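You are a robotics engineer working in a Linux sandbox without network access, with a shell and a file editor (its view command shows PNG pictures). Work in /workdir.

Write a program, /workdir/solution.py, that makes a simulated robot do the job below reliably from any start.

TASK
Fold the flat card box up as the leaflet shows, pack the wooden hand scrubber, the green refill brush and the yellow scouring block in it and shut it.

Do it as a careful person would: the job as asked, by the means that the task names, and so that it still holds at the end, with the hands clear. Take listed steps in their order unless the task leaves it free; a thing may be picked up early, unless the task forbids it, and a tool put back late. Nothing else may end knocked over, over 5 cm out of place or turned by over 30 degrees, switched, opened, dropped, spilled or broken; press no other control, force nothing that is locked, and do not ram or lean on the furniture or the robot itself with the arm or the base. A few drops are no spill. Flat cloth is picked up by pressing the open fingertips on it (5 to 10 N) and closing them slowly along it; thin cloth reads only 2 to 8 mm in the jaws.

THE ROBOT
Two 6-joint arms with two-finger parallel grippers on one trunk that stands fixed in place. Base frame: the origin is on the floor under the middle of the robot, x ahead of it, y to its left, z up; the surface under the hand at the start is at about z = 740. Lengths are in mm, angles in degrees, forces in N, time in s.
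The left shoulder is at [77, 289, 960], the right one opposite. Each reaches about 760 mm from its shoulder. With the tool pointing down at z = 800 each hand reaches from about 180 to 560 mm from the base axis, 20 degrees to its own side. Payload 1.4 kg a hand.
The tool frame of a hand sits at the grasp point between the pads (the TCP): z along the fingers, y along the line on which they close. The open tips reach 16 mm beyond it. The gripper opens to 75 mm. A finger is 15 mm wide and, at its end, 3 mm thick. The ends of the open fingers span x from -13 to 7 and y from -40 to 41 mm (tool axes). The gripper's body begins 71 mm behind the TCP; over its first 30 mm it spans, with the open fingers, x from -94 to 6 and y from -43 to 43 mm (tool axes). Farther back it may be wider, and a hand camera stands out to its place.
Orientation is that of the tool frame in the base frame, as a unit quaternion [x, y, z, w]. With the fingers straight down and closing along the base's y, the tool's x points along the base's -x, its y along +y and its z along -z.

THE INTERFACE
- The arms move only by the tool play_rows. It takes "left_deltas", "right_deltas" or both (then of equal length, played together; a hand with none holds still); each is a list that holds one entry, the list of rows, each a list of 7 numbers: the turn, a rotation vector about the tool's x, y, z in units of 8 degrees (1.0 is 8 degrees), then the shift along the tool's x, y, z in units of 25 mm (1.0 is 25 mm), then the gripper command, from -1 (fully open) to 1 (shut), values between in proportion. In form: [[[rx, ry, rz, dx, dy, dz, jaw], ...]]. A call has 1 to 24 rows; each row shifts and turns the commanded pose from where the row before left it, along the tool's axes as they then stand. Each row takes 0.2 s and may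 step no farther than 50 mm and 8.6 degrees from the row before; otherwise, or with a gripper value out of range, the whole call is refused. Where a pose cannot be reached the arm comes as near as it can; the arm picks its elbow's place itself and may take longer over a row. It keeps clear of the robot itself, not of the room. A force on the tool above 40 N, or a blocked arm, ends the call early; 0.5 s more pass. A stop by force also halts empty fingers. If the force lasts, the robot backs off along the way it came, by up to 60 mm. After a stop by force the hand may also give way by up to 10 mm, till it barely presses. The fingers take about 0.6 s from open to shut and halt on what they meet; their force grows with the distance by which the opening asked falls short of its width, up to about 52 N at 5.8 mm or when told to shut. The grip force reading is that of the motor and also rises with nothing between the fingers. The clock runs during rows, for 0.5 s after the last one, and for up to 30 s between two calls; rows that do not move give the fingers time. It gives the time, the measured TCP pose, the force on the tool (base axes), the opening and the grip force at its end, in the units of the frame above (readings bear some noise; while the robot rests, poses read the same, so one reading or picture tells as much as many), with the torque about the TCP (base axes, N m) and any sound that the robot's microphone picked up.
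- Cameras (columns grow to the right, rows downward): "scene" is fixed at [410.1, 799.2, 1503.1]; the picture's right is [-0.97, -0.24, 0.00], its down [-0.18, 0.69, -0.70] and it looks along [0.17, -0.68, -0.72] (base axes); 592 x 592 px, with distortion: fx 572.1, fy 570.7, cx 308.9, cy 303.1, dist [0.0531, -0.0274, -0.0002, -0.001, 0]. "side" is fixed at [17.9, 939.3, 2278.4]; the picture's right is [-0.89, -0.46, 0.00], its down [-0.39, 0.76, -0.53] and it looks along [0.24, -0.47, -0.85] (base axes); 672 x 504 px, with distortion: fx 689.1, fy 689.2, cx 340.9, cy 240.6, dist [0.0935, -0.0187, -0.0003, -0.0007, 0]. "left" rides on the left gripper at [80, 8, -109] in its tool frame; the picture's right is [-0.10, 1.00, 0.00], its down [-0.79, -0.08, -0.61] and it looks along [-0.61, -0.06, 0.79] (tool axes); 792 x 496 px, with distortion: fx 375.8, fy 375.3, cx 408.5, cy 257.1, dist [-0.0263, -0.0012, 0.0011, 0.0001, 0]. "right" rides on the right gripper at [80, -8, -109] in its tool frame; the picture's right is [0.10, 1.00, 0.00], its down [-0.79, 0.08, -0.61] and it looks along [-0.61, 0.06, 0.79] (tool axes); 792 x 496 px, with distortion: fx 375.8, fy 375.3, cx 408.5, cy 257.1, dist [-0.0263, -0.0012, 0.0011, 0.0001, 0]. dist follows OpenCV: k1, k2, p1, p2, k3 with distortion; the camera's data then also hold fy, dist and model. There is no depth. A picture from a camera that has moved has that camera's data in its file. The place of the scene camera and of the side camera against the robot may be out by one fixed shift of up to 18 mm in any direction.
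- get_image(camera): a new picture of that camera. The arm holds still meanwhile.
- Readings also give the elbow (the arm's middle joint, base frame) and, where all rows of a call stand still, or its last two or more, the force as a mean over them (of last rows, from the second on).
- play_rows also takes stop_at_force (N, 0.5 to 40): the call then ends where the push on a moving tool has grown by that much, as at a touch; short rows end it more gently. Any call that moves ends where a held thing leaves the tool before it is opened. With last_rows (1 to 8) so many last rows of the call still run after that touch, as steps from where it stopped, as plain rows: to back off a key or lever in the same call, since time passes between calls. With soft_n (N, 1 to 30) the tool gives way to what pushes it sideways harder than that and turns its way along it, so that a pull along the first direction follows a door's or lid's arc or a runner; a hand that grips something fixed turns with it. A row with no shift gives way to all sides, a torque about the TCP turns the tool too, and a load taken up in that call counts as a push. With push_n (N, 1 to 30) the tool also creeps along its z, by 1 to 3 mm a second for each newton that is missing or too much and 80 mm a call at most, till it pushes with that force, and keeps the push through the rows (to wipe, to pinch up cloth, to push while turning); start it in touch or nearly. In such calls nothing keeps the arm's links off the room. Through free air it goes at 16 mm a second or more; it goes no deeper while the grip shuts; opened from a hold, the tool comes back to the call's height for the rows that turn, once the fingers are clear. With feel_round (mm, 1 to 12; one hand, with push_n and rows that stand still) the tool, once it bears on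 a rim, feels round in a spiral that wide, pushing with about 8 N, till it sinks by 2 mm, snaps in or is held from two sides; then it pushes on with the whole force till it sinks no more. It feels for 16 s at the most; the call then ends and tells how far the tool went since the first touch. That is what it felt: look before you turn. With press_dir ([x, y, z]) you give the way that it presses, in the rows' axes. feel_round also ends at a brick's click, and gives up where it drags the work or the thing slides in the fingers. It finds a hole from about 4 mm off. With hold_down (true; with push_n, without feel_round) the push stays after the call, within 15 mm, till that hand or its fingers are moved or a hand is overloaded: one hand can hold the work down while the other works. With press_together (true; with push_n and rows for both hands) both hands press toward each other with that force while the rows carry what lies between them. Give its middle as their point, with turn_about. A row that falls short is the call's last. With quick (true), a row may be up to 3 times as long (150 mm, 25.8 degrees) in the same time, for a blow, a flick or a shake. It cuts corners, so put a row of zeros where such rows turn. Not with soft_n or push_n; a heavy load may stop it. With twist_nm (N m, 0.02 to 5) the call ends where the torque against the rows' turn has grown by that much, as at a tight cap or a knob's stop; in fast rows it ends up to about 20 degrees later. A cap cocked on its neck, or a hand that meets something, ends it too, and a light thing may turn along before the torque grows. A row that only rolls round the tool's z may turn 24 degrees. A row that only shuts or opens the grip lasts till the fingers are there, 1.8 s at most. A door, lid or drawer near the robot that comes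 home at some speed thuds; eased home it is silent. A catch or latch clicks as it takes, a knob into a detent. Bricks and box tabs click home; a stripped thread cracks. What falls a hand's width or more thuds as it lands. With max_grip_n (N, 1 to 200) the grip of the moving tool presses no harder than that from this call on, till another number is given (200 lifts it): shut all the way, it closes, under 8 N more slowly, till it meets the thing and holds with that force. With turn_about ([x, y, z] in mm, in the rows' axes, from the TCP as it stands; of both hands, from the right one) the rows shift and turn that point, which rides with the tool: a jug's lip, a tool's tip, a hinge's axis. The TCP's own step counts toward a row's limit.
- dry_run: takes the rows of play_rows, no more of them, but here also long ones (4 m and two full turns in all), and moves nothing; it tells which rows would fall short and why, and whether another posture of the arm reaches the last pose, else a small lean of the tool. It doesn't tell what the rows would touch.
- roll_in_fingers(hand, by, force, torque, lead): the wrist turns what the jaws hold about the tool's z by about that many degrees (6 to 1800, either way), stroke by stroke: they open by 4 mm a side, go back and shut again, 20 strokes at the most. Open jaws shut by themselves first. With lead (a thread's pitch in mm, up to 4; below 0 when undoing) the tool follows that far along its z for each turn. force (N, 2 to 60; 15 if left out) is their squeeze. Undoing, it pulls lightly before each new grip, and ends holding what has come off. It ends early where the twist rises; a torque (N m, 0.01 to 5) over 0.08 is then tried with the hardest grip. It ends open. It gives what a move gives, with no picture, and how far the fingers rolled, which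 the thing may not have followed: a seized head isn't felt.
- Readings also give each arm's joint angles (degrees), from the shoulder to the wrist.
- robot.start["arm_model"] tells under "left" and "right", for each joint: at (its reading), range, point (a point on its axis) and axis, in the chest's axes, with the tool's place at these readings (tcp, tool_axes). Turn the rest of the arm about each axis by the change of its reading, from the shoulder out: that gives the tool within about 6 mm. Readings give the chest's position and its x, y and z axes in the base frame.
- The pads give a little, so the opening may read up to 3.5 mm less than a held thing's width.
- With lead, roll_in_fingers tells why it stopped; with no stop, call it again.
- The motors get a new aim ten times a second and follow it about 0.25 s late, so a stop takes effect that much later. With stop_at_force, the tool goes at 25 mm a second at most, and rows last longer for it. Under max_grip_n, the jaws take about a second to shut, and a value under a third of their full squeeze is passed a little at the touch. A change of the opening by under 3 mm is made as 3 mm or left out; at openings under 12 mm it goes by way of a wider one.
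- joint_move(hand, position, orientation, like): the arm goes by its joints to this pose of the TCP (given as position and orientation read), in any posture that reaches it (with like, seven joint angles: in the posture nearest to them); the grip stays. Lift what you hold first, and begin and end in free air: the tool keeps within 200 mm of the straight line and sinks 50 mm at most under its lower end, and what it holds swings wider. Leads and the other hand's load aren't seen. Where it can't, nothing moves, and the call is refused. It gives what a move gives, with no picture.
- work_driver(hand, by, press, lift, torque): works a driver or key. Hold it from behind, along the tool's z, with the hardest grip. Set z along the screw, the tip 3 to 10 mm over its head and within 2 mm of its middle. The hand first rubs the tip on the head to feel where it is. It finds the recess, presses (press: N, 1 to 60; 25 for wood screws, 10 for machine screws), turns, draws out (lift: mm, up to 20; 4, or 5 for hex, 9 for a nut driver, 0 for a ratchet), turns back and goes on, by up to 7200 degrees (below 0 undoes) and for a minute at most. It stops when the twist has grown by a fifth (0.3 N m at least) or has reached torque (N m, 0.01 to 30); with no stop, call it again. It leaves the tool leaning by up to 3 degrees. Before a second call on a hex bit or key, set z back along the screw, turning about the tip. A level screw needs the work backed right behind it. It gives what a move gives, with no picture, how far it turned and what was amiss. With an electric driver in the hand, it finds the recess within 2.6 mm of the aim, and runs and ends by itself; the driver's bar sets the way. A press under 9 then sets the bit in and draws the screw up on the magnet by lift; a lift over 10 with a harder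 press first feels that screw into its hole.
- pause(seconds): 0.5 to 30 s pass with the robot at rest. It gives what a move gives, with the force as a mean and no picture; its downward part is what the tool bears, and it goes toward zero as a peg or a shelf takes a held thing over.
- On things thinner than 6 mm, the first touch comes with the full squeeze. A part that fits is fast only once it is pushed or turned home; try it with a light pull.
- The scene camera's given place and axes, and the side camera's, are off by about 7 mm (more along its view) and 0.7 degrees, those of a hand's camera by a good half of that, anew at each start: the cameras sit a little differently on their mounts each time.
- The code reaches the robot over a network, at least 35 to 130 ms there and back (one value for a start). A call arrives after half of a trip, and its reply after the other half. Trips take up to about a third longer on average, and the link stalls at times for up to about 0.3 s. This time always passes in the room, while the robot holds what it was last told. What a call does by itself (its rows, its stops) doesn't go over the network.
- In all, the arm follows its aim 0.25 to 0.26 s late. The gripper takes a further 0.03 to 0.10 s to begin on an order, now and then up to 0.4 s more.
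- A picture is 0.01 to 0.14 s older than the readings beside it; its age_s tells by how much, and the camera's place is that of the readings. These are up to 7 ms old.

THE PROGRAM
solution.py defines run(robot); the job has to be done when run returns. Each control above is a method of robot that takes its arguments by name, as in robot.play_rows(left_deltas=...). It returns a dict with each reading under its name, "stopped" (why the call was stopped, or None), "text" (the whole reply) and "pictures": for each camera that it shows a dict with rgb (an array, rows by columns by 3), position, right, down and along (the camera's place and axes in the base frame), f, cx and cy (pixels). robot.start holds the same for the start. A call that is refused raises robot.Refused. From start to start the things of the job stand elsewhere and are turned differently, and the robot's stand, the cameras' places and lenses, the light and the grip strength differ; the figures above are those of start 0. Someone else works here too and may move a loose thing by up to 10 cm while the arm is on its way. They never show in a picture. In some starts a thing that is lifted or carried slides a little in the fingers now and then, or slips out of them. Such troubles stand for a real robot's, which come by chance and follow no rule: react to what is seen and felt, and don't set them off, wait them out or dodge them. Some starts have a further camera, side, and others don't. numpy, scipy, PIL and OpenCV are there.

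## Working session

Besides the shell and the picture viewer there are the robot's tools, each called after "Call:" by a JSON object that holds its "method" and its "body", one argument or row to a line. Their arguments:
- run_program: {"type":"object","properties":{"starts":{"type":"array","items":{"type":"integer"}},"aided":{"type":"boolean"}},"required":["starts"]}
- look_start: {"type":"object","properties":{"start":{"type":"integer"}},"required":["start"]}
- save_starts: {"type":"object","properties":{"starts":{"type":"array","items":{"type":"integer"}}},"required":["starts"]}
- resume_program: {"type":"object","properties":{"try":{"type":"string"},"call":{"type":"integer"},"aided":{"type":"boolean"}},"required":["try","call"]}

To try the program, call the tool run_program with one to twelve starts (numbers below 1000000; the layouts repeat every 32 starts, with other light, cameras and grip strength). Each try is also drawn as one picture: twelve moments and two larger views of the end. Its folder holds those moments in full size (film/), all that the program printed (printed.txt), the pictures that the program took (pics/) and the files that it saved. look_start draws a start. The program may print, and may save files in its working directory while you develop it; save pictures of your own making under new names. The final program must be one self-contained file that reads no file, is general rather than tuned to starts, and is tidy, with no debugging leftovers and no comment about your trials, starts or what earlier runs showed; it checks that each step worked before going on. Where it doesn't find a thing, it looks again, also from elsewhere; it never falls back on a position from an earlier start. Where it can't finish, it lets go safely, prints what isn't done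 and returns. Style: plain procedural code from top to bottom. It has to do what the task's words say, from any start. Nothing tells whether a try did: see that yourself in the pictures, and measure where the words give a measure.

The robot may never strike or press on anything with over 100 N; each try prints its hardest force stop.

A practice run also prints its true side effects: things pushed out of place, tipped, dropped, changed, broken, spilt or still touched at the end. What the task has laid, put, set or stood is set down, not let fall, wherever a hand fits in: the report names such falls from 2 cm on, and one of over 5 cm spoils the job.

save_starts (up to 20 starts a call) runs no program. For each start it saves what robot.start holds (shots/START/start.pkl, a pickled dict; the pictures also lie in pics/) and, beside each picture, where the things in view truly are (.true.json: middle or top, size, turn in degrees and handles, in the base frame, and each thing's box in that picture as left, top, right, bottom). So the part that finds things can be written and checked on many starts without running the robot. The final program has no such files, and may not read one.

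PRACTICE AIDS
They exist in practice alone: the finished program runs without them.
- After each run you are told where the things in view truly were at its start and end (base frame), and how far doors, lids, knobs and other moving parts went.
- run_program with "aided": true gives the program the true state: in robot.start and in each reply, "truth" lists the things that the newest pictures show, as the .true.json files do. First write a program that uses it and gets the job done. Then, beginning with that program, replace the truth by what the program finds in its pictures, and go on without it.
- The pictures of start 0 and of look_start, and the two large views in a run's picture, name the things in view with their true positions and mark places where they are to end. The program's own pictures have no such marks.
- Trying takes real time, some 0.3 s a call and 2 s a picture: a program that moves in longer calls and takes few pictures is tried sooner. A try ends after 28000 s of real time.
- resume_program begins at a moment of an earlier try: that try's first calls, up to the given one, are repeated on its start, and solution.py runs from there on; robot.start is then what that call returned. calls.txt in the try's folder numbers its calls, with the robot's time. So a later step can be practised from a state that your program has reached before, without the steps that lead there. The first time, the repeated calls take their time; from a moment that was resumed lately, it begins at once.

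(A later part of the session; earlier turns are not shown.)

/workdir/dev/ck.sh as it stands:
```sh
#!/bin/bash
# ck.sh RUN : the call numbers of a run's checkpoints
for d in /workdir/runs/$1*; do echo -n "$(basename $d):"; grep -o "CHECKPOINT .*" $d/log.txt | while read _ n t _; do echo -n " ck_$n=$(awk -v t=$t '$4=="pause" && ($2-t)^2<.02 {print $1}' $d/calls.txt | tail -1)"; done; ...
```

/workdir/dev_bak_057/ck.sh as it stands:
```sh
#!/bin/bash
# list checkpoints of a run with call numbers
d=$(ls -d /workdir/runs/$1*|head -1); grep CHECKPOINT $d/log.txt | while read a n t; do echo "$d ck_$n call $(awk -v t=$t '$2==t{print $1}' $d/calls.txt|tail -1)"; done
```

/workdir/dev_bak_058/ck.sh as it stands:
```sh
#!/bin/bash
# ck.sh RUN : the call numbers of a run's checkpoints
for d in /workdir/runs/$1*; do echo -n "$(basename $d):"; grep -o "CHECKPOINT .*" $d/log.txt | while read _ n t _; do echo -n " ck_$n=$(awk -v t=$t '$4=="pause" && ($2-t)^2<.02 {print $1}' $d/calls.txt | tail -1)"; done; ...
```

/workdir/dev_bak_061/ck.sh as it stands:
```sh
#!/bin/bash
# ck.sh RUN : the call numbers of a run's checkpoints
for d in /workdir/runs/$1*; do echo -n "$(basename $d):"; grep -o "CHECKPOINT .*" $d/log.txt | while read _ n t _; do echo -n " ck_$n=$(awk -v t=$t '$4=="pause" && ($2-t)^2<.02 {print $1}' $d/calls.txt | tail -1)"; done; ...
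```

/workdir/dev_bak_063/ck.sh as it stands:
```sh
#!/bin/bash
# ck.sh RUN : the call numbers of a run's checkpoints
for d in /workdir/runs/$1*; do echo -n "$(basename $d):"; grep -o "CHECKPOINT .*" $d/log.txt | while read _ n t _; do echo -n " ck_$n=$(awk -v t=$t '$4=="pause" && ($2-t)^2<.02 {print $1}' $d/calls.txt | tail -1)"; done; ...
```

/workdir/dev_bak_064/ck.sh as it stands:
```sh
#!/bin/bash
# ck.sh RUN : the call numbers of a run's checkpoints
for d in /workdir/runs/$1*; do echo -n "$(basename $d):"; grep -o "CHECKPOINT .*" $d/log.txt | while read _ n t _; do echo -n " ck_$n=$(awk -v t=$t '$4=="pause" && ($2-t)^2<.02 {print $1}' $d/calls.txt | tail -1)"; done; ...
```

```bash
cd /workdir; grep -v "^  place\|^ \[" runs/065_start119/log.txt | cut -c1-220 | head -150
```

```text
blank 294 [482, 173, -15]
  cal view left 64 81 [4.1 2.  0.8 0.4 0.6 0.2] mount 1.0
  cal view left 54 55 [3.7 1.  1.3 0.4 1.2 0.3] mount 0.95
  cal view left 58 65 [3.2 1.8 1.6 0.8 1.2 0.3] mount 0.98
  cal view right 79 108 [1.5 0.7 0.7 0.2 0.3 0.2] mount 0.98
  cal view right 71 114 [0.7 0.4 0.6 0.2 0.2 0.2] mount 0.97
  cal view right 57 61 [2.3 2.6 6.6 1.2 1.1 0.2] mount 0.85
  cal view right 72 114 [0.6 0.9 0.4 0.2 0.2 0.2] mount 0.97
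  cal view right 65 102 [1.2 0.4 0.8 0.1 0.3 0.2] mount 0.85
  cal view right 59 66 [2.  2.6 2.2 1.1 0.5 0.1] mount 0.97
  cal view right 82 110 [1.3 0.6 1.1 0.1 0.3 0.2] mount 0.95
  cal view left 96 123 [1.3 1.1 0.8 0.3 0.3 0.1] mount 0.97
  cal view left 97 109 [0.6 0.4 0.3 0.1 0.1 0.1] mount 0.98
  cal view left 59 69 [1.4 1.1 0.8 0.5 0.3 0.2] mount 0.98
  cal view left 83 102 [1.2 0.9 0.5 0.2 0.3 0.1] mount 0.83
cal [ -0.2  -0.3   0.8  -1.4   0.6  -3.  -10.2  -1.7   2.4  -0.6   0.2   1. ] [-0.5  0.3  0.2  5.7 -0.7 -0.1 10.2  1.6 -2.3  0.4 -1.1 -0.4] 14 [0.9 1.1 1.5 1.5 1.9 0.8 1.4 2.  1.6 0.7 0.8 1.3 1.8 2.1]
spot yellow scouring block 0 0
spot yellow scouring block 0.97 [ 445.  -226.6]
spot green refill brush 0.6 [ 518.5 -187.1]
spot green refill brush 0.92 [ 524.3 -188.4]
spot wooden hand scrubber 0.57 [ 579.2 -146.4]
spot wooden hand scrubber 0.94 [ 598.8 -156.5]
edge 255.0
CHECKPOINT 0 128.1 real 148 cpu 17 ['248656', '241608']
== left side 151 left [ 7.7  0.9  1.  -0.7 32.5  1.4] -0.79
  #1 glance right 90/119 at 463 178 -14 err [-11.6   0.4  -0.6]
    holds tip [ -9.6 -42.5   7.5] F [ 6.  5. 18.]
  #2 glance left 90/104 at 465 179 -14 err [-9.3  1.  -0.1]
    table tip [-157.6    1.5    0.5] F [ 0.  1. 11.]
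    bears tip [-154.9   -0.6   -0.1] F [-15.   0.   4.]
    pried tip [-166.5    3.1   36.4] F [ 3. -1. -0.]
    table tip [-158.3    1.4    2.5] F [-15.   3.  29.]
    bears tip [-160.7   -0.7    1.4] F [-23.   5.  26.]
  #3 look 0.77 at 470 175 -17 err [-11.5   2.6  -0. ] LF=1 LB=1
== left side 151 left [ 7.6  0.4  1.  -0.9 35.5  0.1] -0.76
  #4 glance right 92/124 at 469 172 -17 err [-12.1  -0.1  -0.4]
    holds tip [  1.4 -48.5   5.7] F [ 5.  1. 22.]
  #5 glance left 89/97 at 472 172 -17 err [-9.3  0.3 -0.1]
    table tip [-160.2   -0.1    0.3] F [ 0.  2. 14.]
    bears tip [-155.2   -1.    -0.4] F [-18.   0.   4.]
    pried tip [-167.5    1.5   35.4] F [ 4. -0. -2.]
    table tip [-156.6    1.3    3.1] F [-7.  3. 18.]
    bears tip [-115.8    6.3   22.4] F [1. 1. 1.]
  #6 look 0.74 at 479 169 -20 err [-11.    2.3   0.1] LS=2 LF=-6(0) LB=2
== left side 151 left [ 8.3  0.2  0.5  0.6 38.3 -0.1] -0.76
  #7 glance right 87/124 at 477 167 -20 err [-12.5  -0.1  -0.2]
    holds tip [ -8.5 -52.6   5.7] F [ 9.  3. 23.]
  #8 glance left 86/94 at 480 167 -20 err [-9.5  0.  -0.2]
  ODD None stopped in row 3 (left hand): the force on the tool passed its limit at 40 N (the readings are from after the stop); the commanded pose is now the measured one []
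      ['work', 'fold_side', 'pry', 'bear', 'follow'] (array([  7.5,  28.1, 126.2,  18.8,  87.4,  80.2]), [0.0, 1.0, 4.2]) (array([38.4, 63.1, 65.7, 19.6, 69.1, 36.8]), [0.1, -2.6, 4.9])
PRINT the left arm was held up
  #9 look 0.68 at 477 170 -20 err [-11.3   2.5  -0.1] LS=2 LF=-3(0) LB=1
  in place left side -0.78
  drag left [-27.2 -60.   -0. ] [  -0.1   39.7 -107.5] -0.0
  #10 glance left 43/85 at 482 172 -20 err [-6.8  4.1  0.1]
  #11 look 0.74 at 462 129 -20 err [-11.   2.   0.] LS=2 LF=-3(0) LB=1
== left side 151 left [ 7.5  1.3  0.7 -3.2 31.9  0.4] -0.73
  #12 glance right 73/114 at 461 126 -21 err [-11.8  -0.6  -0.5]
    holds tip [-12.7 -45.1   5. ] F [ 5.  3. 23.]
  #13 glance left 78/91 at 463 127 -21 err [-9.6  0.2 -0.3]
    table tip [-157.     4.8    0.5] F [ 2. -0. 11.]
    bears tip [-154.8    1.5    0.1] F [-16.  -0.   4.]
    pried tip [-167.3    3.5   37.2] F [ 3. -1. -2.]
    table tip [-155.8    4.4    2.6] F [-4.  3. 13.]
    bears tip [-157.7    2.1    1.2] F [-18.   4.  20.]
  #14 look 0.88 at 463 129 -21 err [-10.5   1.7   0.2] LS=84(87) LF=-15 LB=-14
  in place right side -11.52
  route [462.6 128.6 -20.9] [405 100 -95] [ 0.5 -1.  -0.7] [58. 58. 64. 73. 73. 71. 71. 71. 71. 65. 45. 17.]
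  carry left left side [30.  -0.1  0.2  0.5] 4 -0.0
  #15 glance left 85/99 at 464 129 -21 err [-9.2  1.7 -0.2]
  #16 look 0.78 at 403 100 -95 err [-11.4   1.9   0. ] LS=84 LF=-14 LB=-15
== right side 151 right [ 8.2 -0.1 -0.4  0.3 37.9  0.1] -0.51
  #17 glance left 50/68 at 405 100 -96 err [-8.9  1.8 -0.5]
    holds tip [-15.3 -26.6   5.3] F [-6. -4. 27.]
  #18 glance right 72/87 at 403 98 -95 err [-14.2   2.5  -0.3]
    table tip [156.9   1.1  -0.2] F [ 4. -5.  6.]
    bears tip [153.6  -0.4  -0.5] F [16. -5.  2.]
    pried tip [167.7  -0.5  34.9] F [-4.  4. -2.]
    table tip [156.3  -1.7  -0.7] F [ 1. -0.  9.]
    bears tip [144.6  -2.2   1.1] F [ 5. -1.  1.]
  #19 look 0.86 at 406 97 -95 err [-12.6   2.7  -0.2] LS=85 RS=86 LF=-14 RF=-18 LB=-14 RB=-16
CHECKPOINT 1 616.9 real 838 cpu 43 ['248656', '242760']
== left front ear 160 left [ -1.5  27.6  92.6 -38.8 -16.1 -25.1] -0.7
  #20 glance right 116/122 at 405 96 -95 err [-13.2   1.8  -0.1]
    holds tip [ 33.3 -17.2   4.3] F [ 1. -1. 24.]
  #21 glance left 35/43 at 406 96 -95 err [-12.3   1.7  -0.3]
  #22 look 0.73 at 408 97 -95 err [-10.8   2.1  -0.2] LS=75 RS=89 LF=83(86) RF=-16 LB=-15 RB=-17
== left back ear 160 left [ -0.8  31.4  58.2   4.8  -8.3 -95.5] -0.35
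  #23 glance right 45/54 at 411 98 -95 err [-7.5  2.5 -0.1]
    holds tip [ 54.6 -46.1  -0.8] F [ 2. -2. 24.]
  #24 glance left 76/92 at 413 98 -95 err [-6.1  3.6  0.1]
  #25 look 0.79 at 407 96 -95 err [-11.4   0.9   0. ] LS=80 RS=87 LF=84(86) RF=-19 LB=92 RB=-16
== right front ear 160 right [ 12.2 -45.  142.6 -23.3  -6.5 -52.3] -0.69
  #26 glance left 104/130 at 409 95 -96 err [-10.1   0.8  -0.2]
    holds tip [-45.5  -5.1   5.7] F [-2.  1. 27.]
  #27 glance right 33/42 at 410 96 -97 err [-8.7  1.4 -2.1]
  #28 look 0.85 at 410 96 -96 err [-9.4  1.5 -0.4] LS=81 RS=79(82) LF=84 RF=83(86) LB=94(90) RB=-16
== right back ear 160 right [  0.8 -41.1 -10.3  -7.1   8.2  -7. ] -0.78
  #29 glance left 99/106 at 411 95 -96 err [-8.5  0.8 -0.5]
    holds tip [-36.8  -4.    4.1] F [-4. -2. 26.]
  #30 glance right 67/80 at 410 97 -95 err [-9.2  2.4  0.2]
  #31 look 0.82 at 408 97 -95 err [-11.4   3.   -0.2] LS=81 RS=75(78) LF=83(86) RF=84(86) LB=94(90) RB=93(88)
CHECKPOINT 2 866.8 real 1194 cpu 54 ['248656', '242760']
== left side 93 left left side [30.  -0.1  0.2  0.5] -0.0
  #32 glance left 85/124 at 410 97 -96 err [-9.2  2.5 -0.6]
  #33 look 0.85 at 408 94 -96 err [-10.7   1.5  -0.2] LS=88 RS=78 LF=82(86) RF=83(86) LB=94(90) RB=92(88)
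== right side 93 right right side [30.  -0.2 -0.1 -0.5] -0.0
  #34 glance right 82/98 at 407 94 -96 err [-12.5   1.5  -0. ]
  #35 look 0.89 at 408 96 -96 err [-9.8  0.1 -0.3] LS=88 RS=88 LF=82(86) RF=83(86) LB=94(90) RB=94(88)
CHECKPOINT 3 925.9 real 1266 cpu 56 ['248656', '242760']
  in place front wall -12.78
  route [407.6  95.7 -96.1] [380 100   0] [ 0.5 -1.  -0.7] [40. 65. 68. 68. 68. 68. 68. 69. 63. 57. 47. 51.]
  carry right right side [ 30.   -9.6 -26.   -0.5] 4 -0.05
  #36 glance right 87/89 at 408 97 -96 err [-9.6  0.9 -0.2]
  #37 look 0.74 at 374 91 -1 err [-9.6  1.2 -0. ] LS=88 RS=89 LF=83(86) RF=86 LB=91 RB=91(88)
== front wall 0 right [ 8.1  0.  -0.9 -0.1] 10 -0.29
  #38 glance left 48/60 at 373 92 -1 err [-10.3   2.3  -0.5]
    holds tip [16.2 52.2  5.3] F [-3.  6. 27.]
  #39 glance right 56/64 at 371 90 -1 err [-13.2   1.7   0.2]
    table tip [   0.1 -192.7   -0.6] F [ 2.  0. 10.]
    bears tip [  -0.5 -191.    -0.3] F [ -5. -14.   3.]
    pried tip [  -1.5 -184.7   68.7] F [ 4.  3. -1.]
    k5 3N gap 47 tip [  0.9 -67.   59.1] F [-5. -1.  4.]
    k6 5N gap 42 tip [ -0.8 -63.   48.5] F [-2. -4.  8.]
  ODD None stopped in row 7 (right hand): the held thing left the tool; the commanded pose is now the measured one []
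  ODD None stopped in row 1 (right hand): the held thing left the tool; the commanded pose is now the measured one []
    k7 6N gap 31 tip [ -1.  -66.2  42. ] F [ 1. -3. 10.]
    k8 6N gap 21 tip [ -1.  -69.6  39.1] F [-3. -9.  9.]
    k9 7N gap 18 tip [ -1.  -70.9  37.2] F [-3. -8. 11.]
    k10 7N gap 26 tip [ -1.3 -66.8  23.1] F [ 2. -4. 10.]
    down 27 tip [  1.1 -69.6  16. ] F [3. 4. 5.]
    squeezed gap 14.5 tip [  1.5 -73.1  24.7] F [4. 3. 1.]
    strip 10 gap 14.5 grip 12 tip [  0.1 -73.4  15.9] F [ 1.  1. 11.]
    strip 16 gap 14.5 grip 12 tip [  1.1 -74.2  18.3] F [-0.  1.  9.]
    strip 22 gap 14.5 grip 11 tip [ -0.1 -72.4  18.8] F [-1.  0. 14.]
    squeezed gap 8.2 tip [ -1.8 -74.9  18.1] F [1. 1. 4.]
    strip 10 gap 8.9 grip 18 tip [ -2.6 -73.5  18.1] F [ 1.  0. 13.]
    strip 16 gap 8.9 grip 18 tip [ -1.7 -73.6  17.8] F [ 1.  1. 18.]
  ODD click, click None []
    strip 22 gap 9.2 grip 17 tip [ -3.7 -74.2  15.4] F [ 1.  1. 23.]
  #40 look 0.81 at 382 87 -1 err [-7.8 -0.2 -0. ] LS=90 RS=90 LF=83(90) RF=86(90) LB=91 RB=91(88) FW=90 WT=84(80) IW=96(99)
CHECKPOINT 4 1126.4 real 1581 cpu 65 ['248656', '242776']
== back wall 0 left left side [ 30.  -15.1  26.2  -0.8] -0.88
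  #41 glance left 59/64 at 379 91 -1 err [-10.1   3.1  -0.1]
PRINT the left side is not between the fingers
  #42 look 0.89 at 352 87 -5 err [-12.6   1.   -0.1] LS=90 RS=90 LF=83(90) RF=86(90) LB=91 RB=91 FW=90 WT=84 IW=96
  in place back wall -1.85
  route [352.4  87.4  -4.7] [390 110 -35] [0.9 0.3 0.3] [55. 56. 57. 58. 59. 60. 61. 63. 65. 67. 69. 71.]
  carry left left side [30.   0.2  0.  -0.2] 2 -0.0
  #43 glance left 53/56 at 354 88 -4 err [-11.    1.7   0.4]
```

```bash
cd /workdir; grep -v "^  place\|^ \[" runs/065_start119/log.txt | cut -c1-220 | sed -n 150,200p; ls runs/065_start119; ./dev/ck.sh 065_start119; grep -n "" runs/065_start119/calls.txt | sed -n 1,3p
```

```text
  #43 glance left 53/56 at 354 88 -4 err [-11.    1.7   0.4]
PRINT the left side is not between the fingers
  #44 look 0.88 at 307 96 -15 err [-13.7   3.3   0.1] LS=90 RS=90 LF=83(90) RF=86(90) LB=91 RB=91(88) FW=90 WT=84 IW=96
  in place back wall -1.35
  route [307.   96.  -14.8] [390 110 -35] [16.6 -0.2 23.3] [18. 30. 43. 55. 64. 70. 74. 74. 74. 72. 71. 71.]
  carry left right side [30.   0.1  0.   0.3] 4 -0.0
  #45 glance left 39/44 at 314 96 -15 err [-6.1  2.9 -0.8]
PRINT the right side is not between the fingers
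  #46 look 0.65 at 273 112 -16 err [-14.7   2.2  -0.4] LS=90 RS=90 LF=83 RF=86(90) LB=91 RB=91(88) FW=90 WT=84 IW=96
  in place back wall -1.33
  route [272.5 112.  -15.7] [390 110 -35] [120.   0.  30.] [ 16.  55.  85.  95. 107. 120. 118. 120. 122. 120.  95.  71.]
  carry left right side [30.  11.4 12.1 -0.9] 4 -0.02
  #47 glance left 26/36 at 277 110 -16 err [-10.    0.7  -0.8]
PRINT the right side is not between the fingers
  #48 look 0.75 at 246 116 -15 err [-16.3   1.6  -0.4] LS=90 RS=90 LF=83 RF=86(90) LB=91 RB=91(88) FW=90 WT=84 IW=96
  in place back wall -1.7
  route [245.8 116.3 -14.6] [390 110 -35] [ 45.8   0.6 -26.7] [11. 11. 11. 19. 34. 48. 59. 65. 69. 70. 71. 71.]
  carry left right side [30.  -0.1  0.1 -0.7] 4 -0.0
  #49 glance left 23/29 at 252 114 -15 err [-10.3  -0.4  -0.8]
  ODD thud None []
      ['work', 'relocate', 'carry', 'lead', 'set_gap'] (array([ 28.9,  33.6, 114.8,  44.8,  91.3, 104.3]), [-0.9, 0.1, 0.5]) (array([-30. ,  -0.6,  95.4,  70.4,  90.5,   0.4]), [2.8, -0.9, 1.2])
PRINT the right side is not between the fingers
  #50 look 0.08 at 242 115 9 LS=90 RS=90 LF=83 RF=86 LB=91 RB=91 FW=90 WT=84 IW=96 BW=110
  ODD None None ["left hand out of reach, approached as far as the arm can: row 14 (row 14: the arm would meet the robot's body; short by 8.0 mm and 3.0 degrees)"]
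PRINT the left arm was held up
  #51 look 0.06 at 326 -59 -1 LS=90 RS=90 LF=83 RF=86 LB=91 RB=91 FW=90 WT=84 IW=96
  #52 look 0.84 at 167 127 -0 LS=90 RS=90 LF=83 RF=86 LB=91 RB=91 FW=90 WT=84 IW=96
  in place back wall -2.06
  route [166.7 127.1  -0.5] [390 110 -35] [120.   0. -30.] [-56.   3.  11.  28.  57.  80.  95. 102. 101.  94.  83.  71.]
  carry left right side [30.   0.   0.1  0.2] 4 -0.0
  #53 glance left 34/49 at 168 128 -0
PRINT the right side is not between the fingers
  #54 look 0.17 at 156 134 1 LS=90 RS=90 LF=83 RF=86 LB=91 RB=91 FW=90 WT=84 IW=96 BW=98
  ODD None None ["right hand out of reach, approached as far as the arm can: row 9 (row 9: the arm would meet the robot's body; short by 15.0 mm and 3.0 degrees)"]
PRINT the right arm was held up
  ODD None None ["right hand out of reach, approached as far as the arm can: row 1 (row 1: the arm would meet the robot's body; short by 9.0 mm and 3.0 degrees)"]
PRINT the right arm was held up
  #55 look 0.28 at 156 128 -6 LS=90 RS=90 LF=83 RF=86 LB=91 RB=91 FW=90 WT=84 IW=96 BW=37
  #56 look 0.20 at 159 134 -0 LS=90 RS=90 LF=83 RF=86 LB=91 RB=91 FW=90 WT=84 IW=96 BW=98
  ODD None None ["right hand out of reach, approached as far as the arm can: row 9 (row 9: the arm would meet the robot's body; short by 12.0 mm and 2.0 degrees)"]
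PRINT the right arm was held up
  #57 look 0.12 at 155 136 1 LS=90 RS=90 LF=83 RF=86 LB=91 RB=91 FW=90 WT=84 IW=96 BW=100
  ODD None None ["right hand out of reach, approached as far as the arm can: row 9 (row 9: the arm would meet the robot's body; short by 13.0 mm and 2.0 degrees)"]
PRINT the right arm was held up. Not done: folding the back wall, folding the wings in, laying the tray down, folding the flap in, packing, shutting the lid
calls.txt
ck_0.pkl
ck_1.pkl
ck_2.pkl
ck_3.pkl
ck_4.pkl
film
film.png
log.txt
pics
printed.txt
solution.py
v001.pkl
v002.pkl
v003.pkl
v004.pkl
v005.pkl
v006.pkl
v007.pkl
v008.pkl
v009.pkl
v010.pkl
v011.pkl
v012.pkl
v013.pkl
v014.pkl
v015.pkl
v016.pkl
v017.pkl
v018.pkl
v019.pkl
v020.pkl
v021.pkl
v022.pkl
v023.pkl
v024.pkl
v025.pkl
v026.pkl
v027.pkl
v028.pkl
v029.pkl
v030.pkl
v031.pkl
v032.pkl
v033.pkl
v034.pkl
v035.pkl
v036.pkl
v037.pkl
v038.pkl
v039.pkl
v040.pkl
v041.pkl
v042.pkl
v043.pkl
v044.pkl
v045.pkl
v046.pkl
v047.pkl
v048.pkl
v049.pkl
v050.pkl
v051.pkl
v052.pkl
v053.pkl
v054.pkl
v055.pkl
v056.pkl
v057.pkl
065_start119: ck_0=51 ck_1=323 ck_2=464 ck_3=500 ck_4=619
1:1 9.0 s play_rows
2:2 12.7 s play_rows
3:3 12.8 s get_image
```

```bash
cd /workdir/dev; cat harness.py; cat b.sh ck.sh; cat c_model.py
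```

```text
import os, pickle, time, builtins
np.set_printoptions(suppress=True, linewidth=200, precision=1)
ROLL_SHOWS = (1, 5, 7, 9)
MOCK = os.getcwd() == '/tmp/mock'; T0 = time.time(); TRUTH = {}; COUNT = [0]
def debug(*a, **k):
    if MOCK: return builtins.print(*a, **k)
    with open('log.txt', 'a') as f: builtins.print(*a, **k, file=f)
def print(*a): debug('PRINT', *a)
def debug_reply():
    r = S['reply']
    if r.get('heard') or r['stopped'] or 'out of reach' in r['text']:
        debug('  ODD', r.get('heard'), r['stopped'], [l[:150] for l in r['text'].split('\n') if 'out of reach' in l])
        if 'thud' in str(r.get('heard')) or r['stopped'] and 'held thing' not in r['stopped']:
            import traceback
            debug('     ', [f.name for f in traceback.extract_stack()[-7:-2]], *[(np.delete(r[h + '_joint angles'], 2), r[h + '_wrist_force']) for h in HANDS])
def take_picture(camera):
    g = S['robot'].get_image(camera=camera); listen(g)
    if TRUTH.get('t') != S['reply']['t']: TRUTH.clear()
    TRUTH.update({t['name']: t for t in g.get('truth', [])}, t=S['reply']['t'])
    return g['pictures'][camera]
def saved(): return {k: v for k, v in S.items() if k not in ('robot', 'reply')}
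def checkpoint(name):
    r = S['robot'].pause(seconds=.5); read(r)
def debug_resume(robot):
    import glob, re
    runs = [d for d in glob.glob('/workdir/runs/%s*' % RESUME[0]) if MOCK and d.endswith(RESUME[0]) or not MOCK and os.path.exists(d + '/log.txt') and any(abs(float(t) - robot.start['t']) < .3 for t in re.findall('CHECKPOINT %d (\\S+)' % RESUME[1], open(d + '/log.txt').read()))]
    S.update(pickle.load(open('%s/ck_%d.pkl' % (runs[0], RESUME[1]), 'rb'))); S['robot'] = robot; S.setdefault('attempt', 0); S.setdefault('vacant', []); S.setdefault('fallen', {})
    if MOCK: robot.mock_sync(S)
    read(robot.start)
    return RESUME[1]
SHORT = {'left side':'LS','right side':'RS','left front ear':'LF','right front ear':'RF','left back ear':'LB','right back ear':'RB','front wall':'FW','wall top':'WT','inner wall':'IW','back wall':'BW','lid':'LID','lid flap':'FL','left lid wing':'LW','right lid wing':'RW'}
def true_box(T, box):
    now = {n: T['flat card box ' + n]['now'] for n in SHORT if 'flat card box ' + n in T}
    seen = {n: T[k]['centre'] for n in PANELS for k in ['flat card box' + (' ' + n) * (n != 'base')] if k in T}
    if len(seen) < 3: return None, now
    K = PLACE + ('tip',) * bool(box['tip']); x0 = np.array([box[k] for k in K], float)
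    def f(x):
        Ps = panel_poses({**box, **now, **dict(zip(K, x))})
        return np.concatenate([apply(Ps[n], [*(np.min(PANELS[n][3], 0) + np.max(PANELS[n][3], 0)) / 2, 1.5]) - c for n, c in seen.items()] + [(x - x0) * .01])
    return dict(zip(K, least_squares(f, x0, loss='soft_l1').x)), now
def debug_box(tag, box, angles=True):
    p, now = true_box(TRUTH, box)
    o = '  #%d %s at %.0f %.0f %.0f' % (COUNT[0], tag, *[box[k] for k in PLACE])
    if p: o += ' err %s' % np.array([box[k] - p[k] for k in p])
    if angles: o += ' ' + ' '.join('%s=%.0f' % (SHORT[n], box[n]) + ('(%.0f)' % now[n] if n in now and abs(now[n] - box[n]) > 2.5 else '') for n in SHORT if abs(box[n]) > .5 or abs(now.get(n, 0)) > 2.5)
    debug(o)
def debug_tight(h, clear, wanted):
    if (clear - wanted).min() < -8: debug('TRAVEL tight', h, clear[::2].round())
_start_up = start_up
def start_up(robot):
    n = debug_resume(robot) if RESUME else _start_up(robot) or checkpoint('0') or 0
    STEPS[:] = [(name, lambda step=step, i=i: (step(), checkpoint(str(i + 1)))) for i, (name, step) in enumerate(STEPS)][n:STOP]
def debug_views(views, worked):
    COUNT[0] += 1
    if MOCK: return
    V = [dict({k: x for k, x in v.items() if k not in ('rgb', 'light', 'warm', 'tone', 'open')}, png=cv2.imencode('.png', v['rgb'])[1]) for v in views]
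    pickle.dump(dict(S={k: v for k, v in saved().items() if k != 'clutter'}, views=V, worked=worked, truth=dict(TRUTH)), open('v%03d.pkl' % COUNT[0], 'wb'))
def show(tag, h=None, tip=TIP, cam=None):
    o = '    ' + tag
    if cam and SHOWS and not MOCK:
        pic = take_picture(cam); COUNT[0] += 1
        cv2.imwrite('s%03d_%s.png' % (COUNT[0], tag.split()[0]), pic['rgb'][..., ::-1])
        p, now = true_box(TRUTH, S['box'])
        if p: o += ' err %s' % np.array([S['box'][k] - p[k] for k in p])
        o += ' ' + ' '.join('%s=%.0f' % (SHORT[n], v) for n, v in now.items() if abs(v - S['box'][n]) > 2.5)
        if h and tag[0] == 'k' and 'inner wall' in now and not S['seated']:
            X = apply(inv(plane('inner wall', state(now))) @ true_pose(h), [TIP + [0, s * opening(h) / 2, 0] for s in (1, -1)])
            o += ' r,off %s' % X[X[:, 2].argmin() if opening(h) < 3 else np.abs(X[:, 2]).argmin(), ::2]
    if h: o += ' tip %s F %s' % (apply(inv(blank_pose()) @ true_pose(h), tip).round(1), (blank_pose()[:3, :3].T @ np.array(S['reply'][h + '_wrist_force'])).round(0))
    debug(o)
#!/bin/bash
# b.sh [STOP] [RUN STEP]   (env SHOWS=0 to skip the debug pictures)
cd /workdir/dev; r=None; [ -n "$2" ] && r="('$2', $3)"
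{ cat $(cat parts.txt) harness.py; echo "STOP, RESUME, SHOWS = ${1:-None}, $r, ${SHOWS:-1}"; [ -n "$EXTRA" ] && cat $EXTRA; } > ../solution.py; python3 -m py_compile ../solution.py; python3 -m pyflakes ../solution.py 2>/dev/null
#!/bin/bash
# ck.sh RUN : the call numbers of a run's checkpoints
for d in /workdir/runs/$1*; do echo -n "$(basename $d):"; grep -o "CHECKPOINT .*" $d/log.txt | while read _ n t _; do echo -n " ck_$n=$(awk -v t=$t '$4=="pause" && ($2-t)^2<.02 {print $1}' $d/calls.txt | tail -1)"; done; echo; done

# ---------------------------------------------------------------- the box
# The blank's frame has its origin under the middle of the base, y toward the lid and z up. A panel has a parent,
# the direction in which it leaves its crease, the crease's distance and an outline. A state of the box gives its
# place (x, y, yaw), how far it is tipped onto its back and each panel's angle; the values may be arrays.

CARD = 3.
PLACE = ('x', 'y', 'yaw')
UP = np.array([0, 0, 1.])


def mirrored(half):
    return half + [(-x, y) for x, y in half[::-1]]


PANELS = {
    'base': (None, (0, 0), 0, mirrored([(96.5, -76.6), (96.5, 76.4)])),
    'front wall': ('base', (0, -1), 76.6, mirrored([(97, -129.8), (97, -76.6)])),
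    'wall top': ('front wall', (0, -1), 129.8, mirrored([(94.5, -136.6), (94.5, -129.8)])),
    'inner wall': ('wall top', (0, -1), 136.6, mirrored([(93, -187.3), (94.3, -136.6)])),
    'back wall': ('base', (0, 1), 76.4, mirrored([(97, 76.4), (97, 129.3)])),
    'lid': ('back wall', (0, 1), 129.3, mirrored([(92, 129.3), (92, 272.2)])),
    'lid flap': ('lid', (0, 1), 272.2, mirrored([(88, 272.2), (77, 317)])),
}
for hand_name in HANDS:
    sx = -SIDE[hand_name]
    for part, parent, way, crease, outline in (
            ('side', 'base', (sx, 0), 96.5, [(96.5, -74), (150, -74), (150, 74), (96.5, 74)]),
            ('front ear', hand_name + ' side', (0, -1), 73.2,
             [(100, -132), (139.5, -132), (148, -112.5), (148, -73.2), (100, -73.2)]),
            ('back ear', hand_name + ' side', (0, 1), 73.2,
             [(100, 73.2), (148, 73.2), (148, 112.5), (139.5, 132), (100, 132)]),
            ('lid wing', 'lid', (sx, 0), 92,
             [(92, 132), (103, 137), (115, 147), (126, 160), (133, 172), (137, 185), (137, 248), (92, 265)])):
        PANELS[hand_name + ' ' + part] = (parent, way, crease, [(sx * x, y) for x, y in outline[::sx]])

SIDES, EARS, WINGS = ([name for name in PANELS if name.endswith(kind)] for kind in ('side', 'ear', 'wing'))

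# On the flat blank: x out along the panel, y along its crease, z up.
CREASES = {name: rz(atand(dy, dx)) @ shift([distance, 0, CARD / 2]) for name, (_, (dx, dy), distance, _) in PANELS.items()}


def state(changes):
    return {**S['box'], **changes}


def stages(changes, at):
    """The states at these places along a chain of changes; place 0 is the present state."""
    chain = [S['box']]
    for change in changes:
        chain.append({**chain[-1], **change})
    return {key: np.interp(at, np.arange(len(chain)), [box[key] for box in chain]) for key in S['box']}


def blank_pose(box=None):
    box = box or S['box']
    return shift(vec(box['x'], box['y'], TABLE)) @ rz(box['yaw'])


def folded(name, angle):
    return CREASES[name] @ ry(-np.asarray(angle, float)) @ inv(CREASES[name])


def panel_poses(box=None):
    """For each panel, what carries it from the flat blank to its place in the robot's frame."""
    box = box or S['box']
    poses = {'base': blank_pose(box) @ folded('back wall', -box['tip'])}
    for name, (parent, *_) in PANELS.items():
        if parent:
            poses[name] = poses[parent] @ folded(name, box[name])
    return poses


def plane(name, box=None):
    """The crease frame of a panel, turned with the panel."""
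    return panel_poses(box)[name] @ CREASES[name]


def hinge(name):
    """The crease frame of a panel as it would be with the panel unfolded."""
    return plane(name, state({name: 0}))


def face(name, box, radius, along=0., off=0.):
    """The point at a distance off from the outer face of a panel."""
    return (plane(name, box) @ shift(vec(radius, along, -CARD / 2 - np.asarray(off, float))))[..., :3, 3]


def lying():
    return [name for name, T in panel_poses().items() if T[2, 2] > .99 and T[2, 3] < TABLE + 15]


# ---------------------------------------------------------------- clearance (the arm as a set of balls)

FINGER_SECTIONS = [(15.5, -4.2, 6.8, 2.4), (-13, -26, 8.6, 7), (-29, -38.5, 9, 12), (-47, -62, 10, 19),
                   (-64, -94, 10, 27)]  # z, least x, most x, thickness
GRID = vec(*np.mgrid[100:1001:5, -600:751:5], TABLE)  # places on the table
TIP_BALLS = 18  # the first balls are those of the fingers' ends


def finger_section(z):
    sections = np.array(FINGER_SECTIONS[::-1])
    return [np.interp(z, sections[:, 0], sections[:, i]) for i in (1, 2, 3)]


def tool_balls(h):
    """Rows of middle, radius and the way in which the ball moves as the jaws open."""
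    balls = []
    for z, n in ((12, 3), (0, 3), (-13, 3), (-28, 3), (-45, 4), (-63, 5)):
        x0, x1, thick = finger_section(z)
        r = thick / 2 + .5
        balls += [(x, s * thick / 2, z, r, s) for x in np.linspace(x0 + r, x1 - r, n) for s in (1, -1)]
    balls += [(x, y, -87, 18, 0) for x in (-78, -44, -10) for y in (-27, 0, 27)]
    balls += [(-44, 0, z, 31, 0) for z in (-115, -145, -175)]
    balls += [(x, 0, -120, 8, 0) for x in (0, 20, 40, 60)] + [(87, 8 * SIDE[h], -117, 18, 0)]
    return np.array(balls)


TOOL_BALLS = {h: tool_balls(h) for h in HANDS}
LINK_BALLS = [(4, np.array([(64, 0, 0, 37)])), (3, np.array([(0, 0, 0, 44)])),
              (2, np.array([(0, 0, 0, 50)] + [(x, 0, 60, 38) for x in (40, 90, 140, 190)])),
              (1, np.array([(0, 0, z, 42) for z in (70, 135, 200)]))]


def arm_balls(h, q, gap):
    """Middles and radii."""
    F, tool = links(h, q + S[h]['cal'][:6]), TOOL_BALLS[h]
    middles = [apply(F[6], tool[:, :3] + vec(0, np.multiply.outer(gap, tool[:, 4]) / 2, 0))]
    middles += [apply(F[i], balls[:, :3]) for i, balls in LINK_BALLS]
    return np.concatenate(middles, -2) + S[h]['cal'][6:9], np.concatenate([tool[:, 3]] + [b[:, 3] for _, b in LINK_BALLS])


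def box_distance(points, box=None, skip=()):
    least = np.full(points.shape[:-1], 1e6)
    for name, T in panel_poses(box).items():
        if name not in skip:
            outline = np.array(PANELS[name][3])
            X = apply(inv(T), points)
            X -= np.clip(X, np.r_[outline.min(0), 0], np.r_[outline.max(0), CARD])
            least = np.minimum(least, np.einsum('...i,...i', X, X))
    return np.sqrt(least)


def body_distance(points):
    """To the plate that carries the arms, and to the trunk below it."""
    plate = np.hypot(np.maximum(points[..., 0] - 196, 0), np.maximum(np.abs(points[..., 2] - 853) - 45, 0))
    return np.minimum(plate, np.hypot(np.maximum(norm(points[..., :2]) - 120, 0), np.maximum(points[..., 2] - 853, 0)))


def own_distance(h, middles, radii):
    """From the hand's camera to its own shoulder and upper arm."""
    camera = middles[..., len(TOOL_BALLS[h]) - 1, :]
    upper_arm = (norm(middles[..., -3:, :] - camera[..., None, :]) - radii[-3:]).min(-1)
    return np.minimum(upper_arm, norm(camera - shoulder(h) - [20, 0, 0]) - 60) - TOOL_BALLS[h][-1, 3]


def cell_of(points):
    return (points[..., :2] - GRID[0, 0, :2]) / 5


def room_distance(points):
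    """To the robot's body and to what stands on the table."""
    i, j = np.moveaxis(np.clip(cell_of(points) + .5, 0, np.array(GRID.shape[:2]) - 1).astype(int), -1, 0)
    least = body_distance(points)
    for height, beside in S['clutter']:
        least = np.minimum(least, np.hypot(beside[i, j], np.maximum(points[..., 2] - TABLE - height, 0)))
    return least


def arm_distance(points, balls):
    middles, radii = balls
    parts = np.array_split(points.reshape(-1, 3), points.size // 1000 + 1)
    return np.concatenate([(cdist(part, middles) - radii).min(1) for part in parts]).reshape(points.shape[:-1])


def other_arm(h):
    return arm_balls(OTHER[h], S[OTHER[h]]['q'], opening(OTHER[h]))


def clearance(h, q, gap, box=None, other=None, skip=(), tips=True):
    """Least distance of the arm from box, room and other arm. With tips False the fingers' ends may touch box and
    table, and with 'tray' among what to skip they may go in among the things there."""
    middles, radii = arm_balls(h, q, gap)
    near, room = np.minimum(box_distance(middles, box, skip), middles[..., 2] - TABLE), room_distance(middles)
    near[..., :0 if tips else TIP_BALLS] = room[..., :TIP_BALLS * ('tray' in skip)] = 1e3
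    apart = arm_distance(middles, other) - 12 if other else 1e3
    return np.minimum((np.minimum(np.minimum(near, room), apart) - radii).min(-1), own_distance(h, middles, radii) + 10)


RIM = {name: np.array([(*X, 0) for a, b in zip(outline, np.roll(outline, 1, 0))
                       for X in np.linspace(a, b, int(norm(b - a) / 40) + 1, endpoint=False)])
       for name, (*_, outline) in PANELS.items()}


def box_middle(box=None):
    """The centre of mass."""
    areas = {name: cv2.contourArea(np.float32(outline)) for name, (*_, outline) in PANELS.items()}
    return sum(areas[name] * apply(T, RIM[name].mean(0)) for name, T in panel_poses(box).items()) / sum(areas.values())


def box_room(box):
    """How far the box is from anything in the room, and from tipping over the table's edge."""
    rooms = [room_distance(apply(T, RIM[name])).min(-1) for name, T in panel_poses(box).items()]
    return np.min(rooms + [box_middle(box)[..., 0] - S['edge'] - 30], 0)


def search(score, low, high):
    """The best set of parameters within bounds, and its score; score takes many sets at once."""
    rng = np.random.default_rng(S['attempt'])
    low, high = np.array(low, float), np.array(high, float)
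    X = rng.uniform(low, high, (400 * min(S['attempt'] + 1, 3), len(low)))
    for spread in (.2, .12, .08, .05, .03, .02):
        best = X[np.argsort(-score(X))[:8]]
        X = np.vstack([best, np.clip(np.repeat(best, 12, 0) + rng.normal(0, spread, (96, len(low))) * (high - low),
                                     low, high)])
    scores = score(X)
    return X[scores.argmax()], scores.max()


def merit(q, clear, wanted=12):
    """0 where the joints and the clearance leave enough to spare, about -1 where they leave nothing."""
    return np.minimum(margin(q) / 10 - 1, 0) + np.minimum(clear / wanted - 1, 0)


def stand_off(h, T, distance):
    """The pose so far back along the fingers; at the edge of its reach the hand tilts about the fingertips."""
    def poses(P):
        return backed(T, distance) @ shift(TIP) @ turn(P) @ shift(-TIP)

    def spare(P):
        q = joints(h, poses(P))
        middles, radii = arm_balls(h, q, 0)
        return np.minimum(margin(q) - 4, 0) + np.minimum((body_distance(middles) - radii).min(-1), 0) / 3

    if spare(np.zeros(3)) == 0:
        return backed(T, distance)
    return poses(search(lambda P: spare(P) - norm(P) / 5, [-25] * 3, [25] * 3)[0])


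def back_off(h, distance):
    go(h, stand_off(h, true_pose(h), distance))


PARKED = np.array([-30, 0, 95, 70, 90, 0.])


def travel(h, goal, gap=None):
    """Takes the arm through free air to these joint angles, by a detour where need be. The jaws move half way."""
    middles, radii = arm_balls(h, goal, 75)
    if 'holds' not in S[OTHER[h]] and (arm_distance(middles, other_arm(h)) - radii).min() < 45:
        park(OTHER[h])
    start, other = S[h]['q'], other_arm(h)
    gaps = {opening(h), opening(h) if gap is None else gap}
    rng = np.random.default_rng(0)

    def clear(q):
        return np.min([clearance(h, q, g, other=other) for g in gaps], 0)

    t = np.linspace(0, 1, 25)[:, None]
    rise = min(norm(middles - arm_balls(h, start, 75)[0]).max() / 3, 150) * t[:, 0]
    wanted = np.minimum(np.minimum(clear(start) + rise, clear(goal) + rise[::-1]) - 2, 25)
    routes = [np.broadcast_to(start, (25, 6)) + t * (goal - start)]
    for size in (4, 8, 16, 30, 45):
        if (clear(routes[0]) >= wanted).all():
            break
        bends = rng.normal(0, size, (2, 60, 1, 6))
        tries = routes[0] + 6 * t * (1 - t) * (bends[0] * t + bends[1] * (1 - t))
        tries = np.concatenate([routes[0][None], np.clip(tries, LIMITS[:, 0] + 2, LIMITS[:, 1] - 2)])
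        length = norm(np.diff(tries, axis=1)).sum(1)
        routes = tries[np.argsort(length / 100 - np.minimum(clear(tries) - wanted, 0).min(1))]
    debug_tight(h, clear(routes[0]), wanted)
    route = routes[0]
    along = np.r_[0, np.cumsum(np.abs(np.diff(route, axis=0)).max(1) + 1e-6)]
    n = int(along[-1] / 5) + 3
    at = along[-1] * (.6 * np.arange(1, n + 1) / n + .4 * sind(90 * np.arange(1, n + 1) / n)**2)
    follow(h, vec(*[np.interp(at, along, joint) for joint in route.T]),
           None if gap is None else [S[h]['gap']] * (n // 2) + [gap])


def park(h):
    if np.abs(S[h]['q'] - PARKED).max() > 4:
        travel(h, PARKED)
```

```bash
cd /workdir; grep -n "" runs/065_start119/log.txt | grep -v "  place" | sed -n '/CHECKPOINT 2/,/#46/p' | cut -c1-260; sed -n 615,660p runs/065_start119/calls.txt | tr '\n' ';'
```

```text
114:CHECKPOINT 2 866.8 real 1194 cpu 54 ['248656', '242760']
115:== left side 93 left left side [30.  -0.1  0.2  0.5] -0.0
116:  #32 glance left 85/124 at 410 97 -96 err [-9.2  2.5 -0.6]
117: [0N 2.0]    led tip [-93.8  -1.3  32.7] F [-2. -4.  1.]
118:  #33 look 0.85 at 408 94 -96 err [-10.7   1.5  -0.2] LS=88 RS=78 LF=82(86) RF=83(86) LB=94(90) RB=92(88)
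119:== right side 93 right right side [30.  -0.2 -0.1 -0.5] -0.0
120:  #34 glance right 82/98 at 407 94 -96 err [-12.5   1.5  -0. ]
121: [0N 2.0]    led tip [95.9 -0.5 32.1] F [ 6. -6.  0.]
122:  #35 look 0.89 at 408 96 -96 err [-9.8  0.1 -0.3] LS=88 RS=88 LF=82(86) RF=83(86) LB=94(90) RB=94(88)
123:CHECKPOINT 3 925.9 real 1266 cpu 56 ['248656', '242760']
124:  in place front wall -12.78
126:  route [407.6  95.7 -96.1] [380 100   0] [ 0.5 -1.  -0.7] [40. 65. 68. 68. 68. 68. 68. 69. 63. 57. 47. 51.]
127:  carry right right side [ 30.   -9.6 -26.   -0.5] 4 -0.05
128:  #36 glance right 87/89 at 408 97 -96 err [-9.6  0.9 -0.2]
129: [0N 2.0] [1N 2.0] [1N 2.0] [1N 2.0] [1N 2.0] [1N 2.0] [0N 2.0] [0N 2.0]    led tip [98.1 -9.9 32. ] F [ 6.  5. -1.]
130:  #37 look 0.74 at 374 91 -1 err [-9.6  1.2 -0. ] LS=88 RS=89 LF=83(86) RF=86 LB=91 RB=91(88)
131:== front wall 0 right [ 8.1  0.  -0.9 -0.1] 10 -0.29
132:  #38 glance left 48/60 at 373 92 -1 err [-10.3   2.3  -0.5]
133:    holds tip [16.2 52.2  5.3] F [-3.  6. 27.]
134:  #39 glance right 56/64 at 371 90 -1 err [-13.2   1.7   0.2]
135:    table tip [   0.1 -192.7   -0.6] F [ 2.  0. 10.]
136:    bears tip [  -0.5 -191.    -0.3] F [ -5. -14.   3.]
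137:    pried tip [  -1.5 -184.7   68.7] F [ 4.  3. -1.]
138: [1N 0.0]    k1 2N gap 0 tip [  -0.9 -168.4   32.6] F [ 0. -1. -3.]
139: [2N 0.0]    k2 2N gap 0 tip [  -1.  -145.3   26.5] F [ 3. -2. -1.]
140: [3N 0.0]    k3 2N gap 0 tip [   0.2 -121.9   55.1] F [-0. -4. -2.]
141: [2N 35.6]    k4 2N gap 36 tip [ -0.5 -75.6  67.3] F [-6. -2.  2.]
142:    k5 3N gap 47 tip [  0.9 -67.   59.1] F [-5. -1.  4.]
143:    k6 5N gap 42 tip [ -0.8 -63.   48.5] F [-2. -4.  8.]
144:  ODD None stopped in row 7 (right hand): the held thing left the tool; the commanded pose is now the measured one []
145:  ODD None stopped in row 1 (right hand): the held thing left the tool; the commanded pose is now the measured one []
146:    k7 6N gap 31 tip [ -1.  -66.2  42. ] F [ 1. -3. 10.]
147:    k8 6N gap 21 tip [ -1.  -69.6  39.1] F [-3. -9.  9.]
148:    k9 7N gap 18 tip [ -1.  -70.9  37.2] F [-3. -8. 11.]
149:    k10 7N gap 26 tip [ -1.3 -66.8  23.1] F [ 2. -4. 10.]
150:    down 27 tip [  1.1 -69.6  16. ] F [3. 4. 5.]
151:    squeezed gap 14.5 tip [  1.5 -73.1  24.7] F [4. 3. 1.]
152:    strip 10 gap 14.5 grip 12 tip [  0.1 -73.4  15.9] F [ 1.  1. 11.]
153:    strip 16 gap 14.5 grip 12 tip [  1.1 -74.2  18.3] F [-0.  1.  9.]
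154:    strip 22 gap 14.5 grip 11 tip [ -0.1 -72.4  18.8] F [-1.  0. 14.]
155:    squeezed gap 8.2 tip [ -1.8 -74.9  18.1] F [1. 1. 4.]
156:    strip 10 gap 8.9 grip 18 tip [ -2.6 -73.5  18.1] F [ 1.  0. 13.]
157:    strip 16 gap 8.9 grip 18 tip [ -1.7 -73.6  17.8] F [ 1.  1. 18.]
158:  ODD click, click None []
159:    strip 22 gap 9.2 grip 17 tip [ -3.7 -74.2  15.4] F [ 1.  1. 23.]
160:  #40 look 0.81 at 382 87 -1 err [-7.8 -0.2 -0. ] LS=90 RS=90 LF=83(90) RF=86(90) LB=91 RB=91(88) FW=90 WT=84(80) IW=96(99)
161:CHECKPOINT 4 1126.4 real 1581 cpu 65 ['248656', '242776']
162:== back wall 0 left left side [ 30.  -15.1  26.2  -0.8] -0.88
163:  #41 glance left 59/64 at 379 91 -1 err [-10.1   3.1  -0.1]
164:PRINT the left side is not between the fingers
165:  #42 look 0.89 at 352 87 -5 err [-12.6   1.   -0.1] LS=90 RS=90 LF=83(90) RF=86(90) LB=91 RB=91 FW=90 WT=84 IW=96
166:  in place back wall -1.85
168:  route [352.4  87.4  -4.7] [390 110 -35] [0.9 0.3 0.3] [55. 56. 57. 58. 59. 60. 61. 63. 65. 67. 69. 71.]
169:  carry left left side [30.   0.2  0.  -0.2] 2 -0.0
170:  #43 glance left 53/56 at 354 88 -4 err [-11.    1.7   0.4]
171:PRINT the left side is not between the fingers
172:  #44 look 0.88 at 307 96 -15 err [-13.7   3.3   0.1] LS=90 RS=90 LF=83(90) RF=86(90) LB=91 RB=91(88) FW=90 WT=84 IW=96
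173:  in place back wall -1.35
175:  route [307.   96.  -14.8] [390 110 -35] [16.6 -0.2 23.3] [18. 30. 43. 55. 64. 70. 74. 74. 74. 72. 71. 71.]
176:  carry left right side [30.   0.1  0.   0.3] 4 -0.0
177:  #45 glance left 39/44 at 314 96 -15 err [-6.1  2.9 -0.8]
178:PRINT the right side is not between the fingers
179:  #46 look 0.65 at 273 112 -16 err [-14.7   2.2  -0.4] LS=90 RS=90 LF=83 RF=86(90) LB=91 RB=91(88) FW=90 WT=84 IW=96
615 1123.0 s play_rows;616 1124.7 s play_rows;617 1124.8 s get_image;618 1124.9 s get_image;619 1126.4 s pause;620 1131.8 s play_rows;621 1136.0 s play_rows;622 1136.2 s get_image;623 1139.3 s play_rows;624 1140.5 s play_rows;625 1141.6 s play_rows;626 1142.8 s play_rows;627 1143.8 s play_rows;628 1145.7 s play_rows;629 1147.3 s play_rows;630 1149.8 s play_rows;631 1151.0 s play_rows;632 1156.3 s play_rows;633 1161.2 s play_rows;634 1164.2 s play_rows;635 1164.3 s get_image;636 1164.5 s get_image;637 1176.0 s play_rows;638 1180.8 s play_rows;639 1180.9 s get_image;640 1183.9 s play_rows;641 1185.3 s play_rows;642 1186.6 s play_rows;643 1188.2 s play_rows;644 1189.7 s play_rows;645 1191.5 s play_rows;646 1193.3 s play_rows;647 1195.7 s play_rows;648 1197.0 s play_rows;649 1201.2 s play_rows;650 1206.2 s play_rows;651 1206.3 s get_image;652 1206.5 s get_image;653 1219.9 s play_rows;654 1225.4 s play_rows;655 1226.4 s play_rows;656 1226.5 s get_image;657 1229.9 s play_rows;658 1231.3 s play_rows;659 1232.5 s play_rows;660 1234.2 s play_rows;
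```

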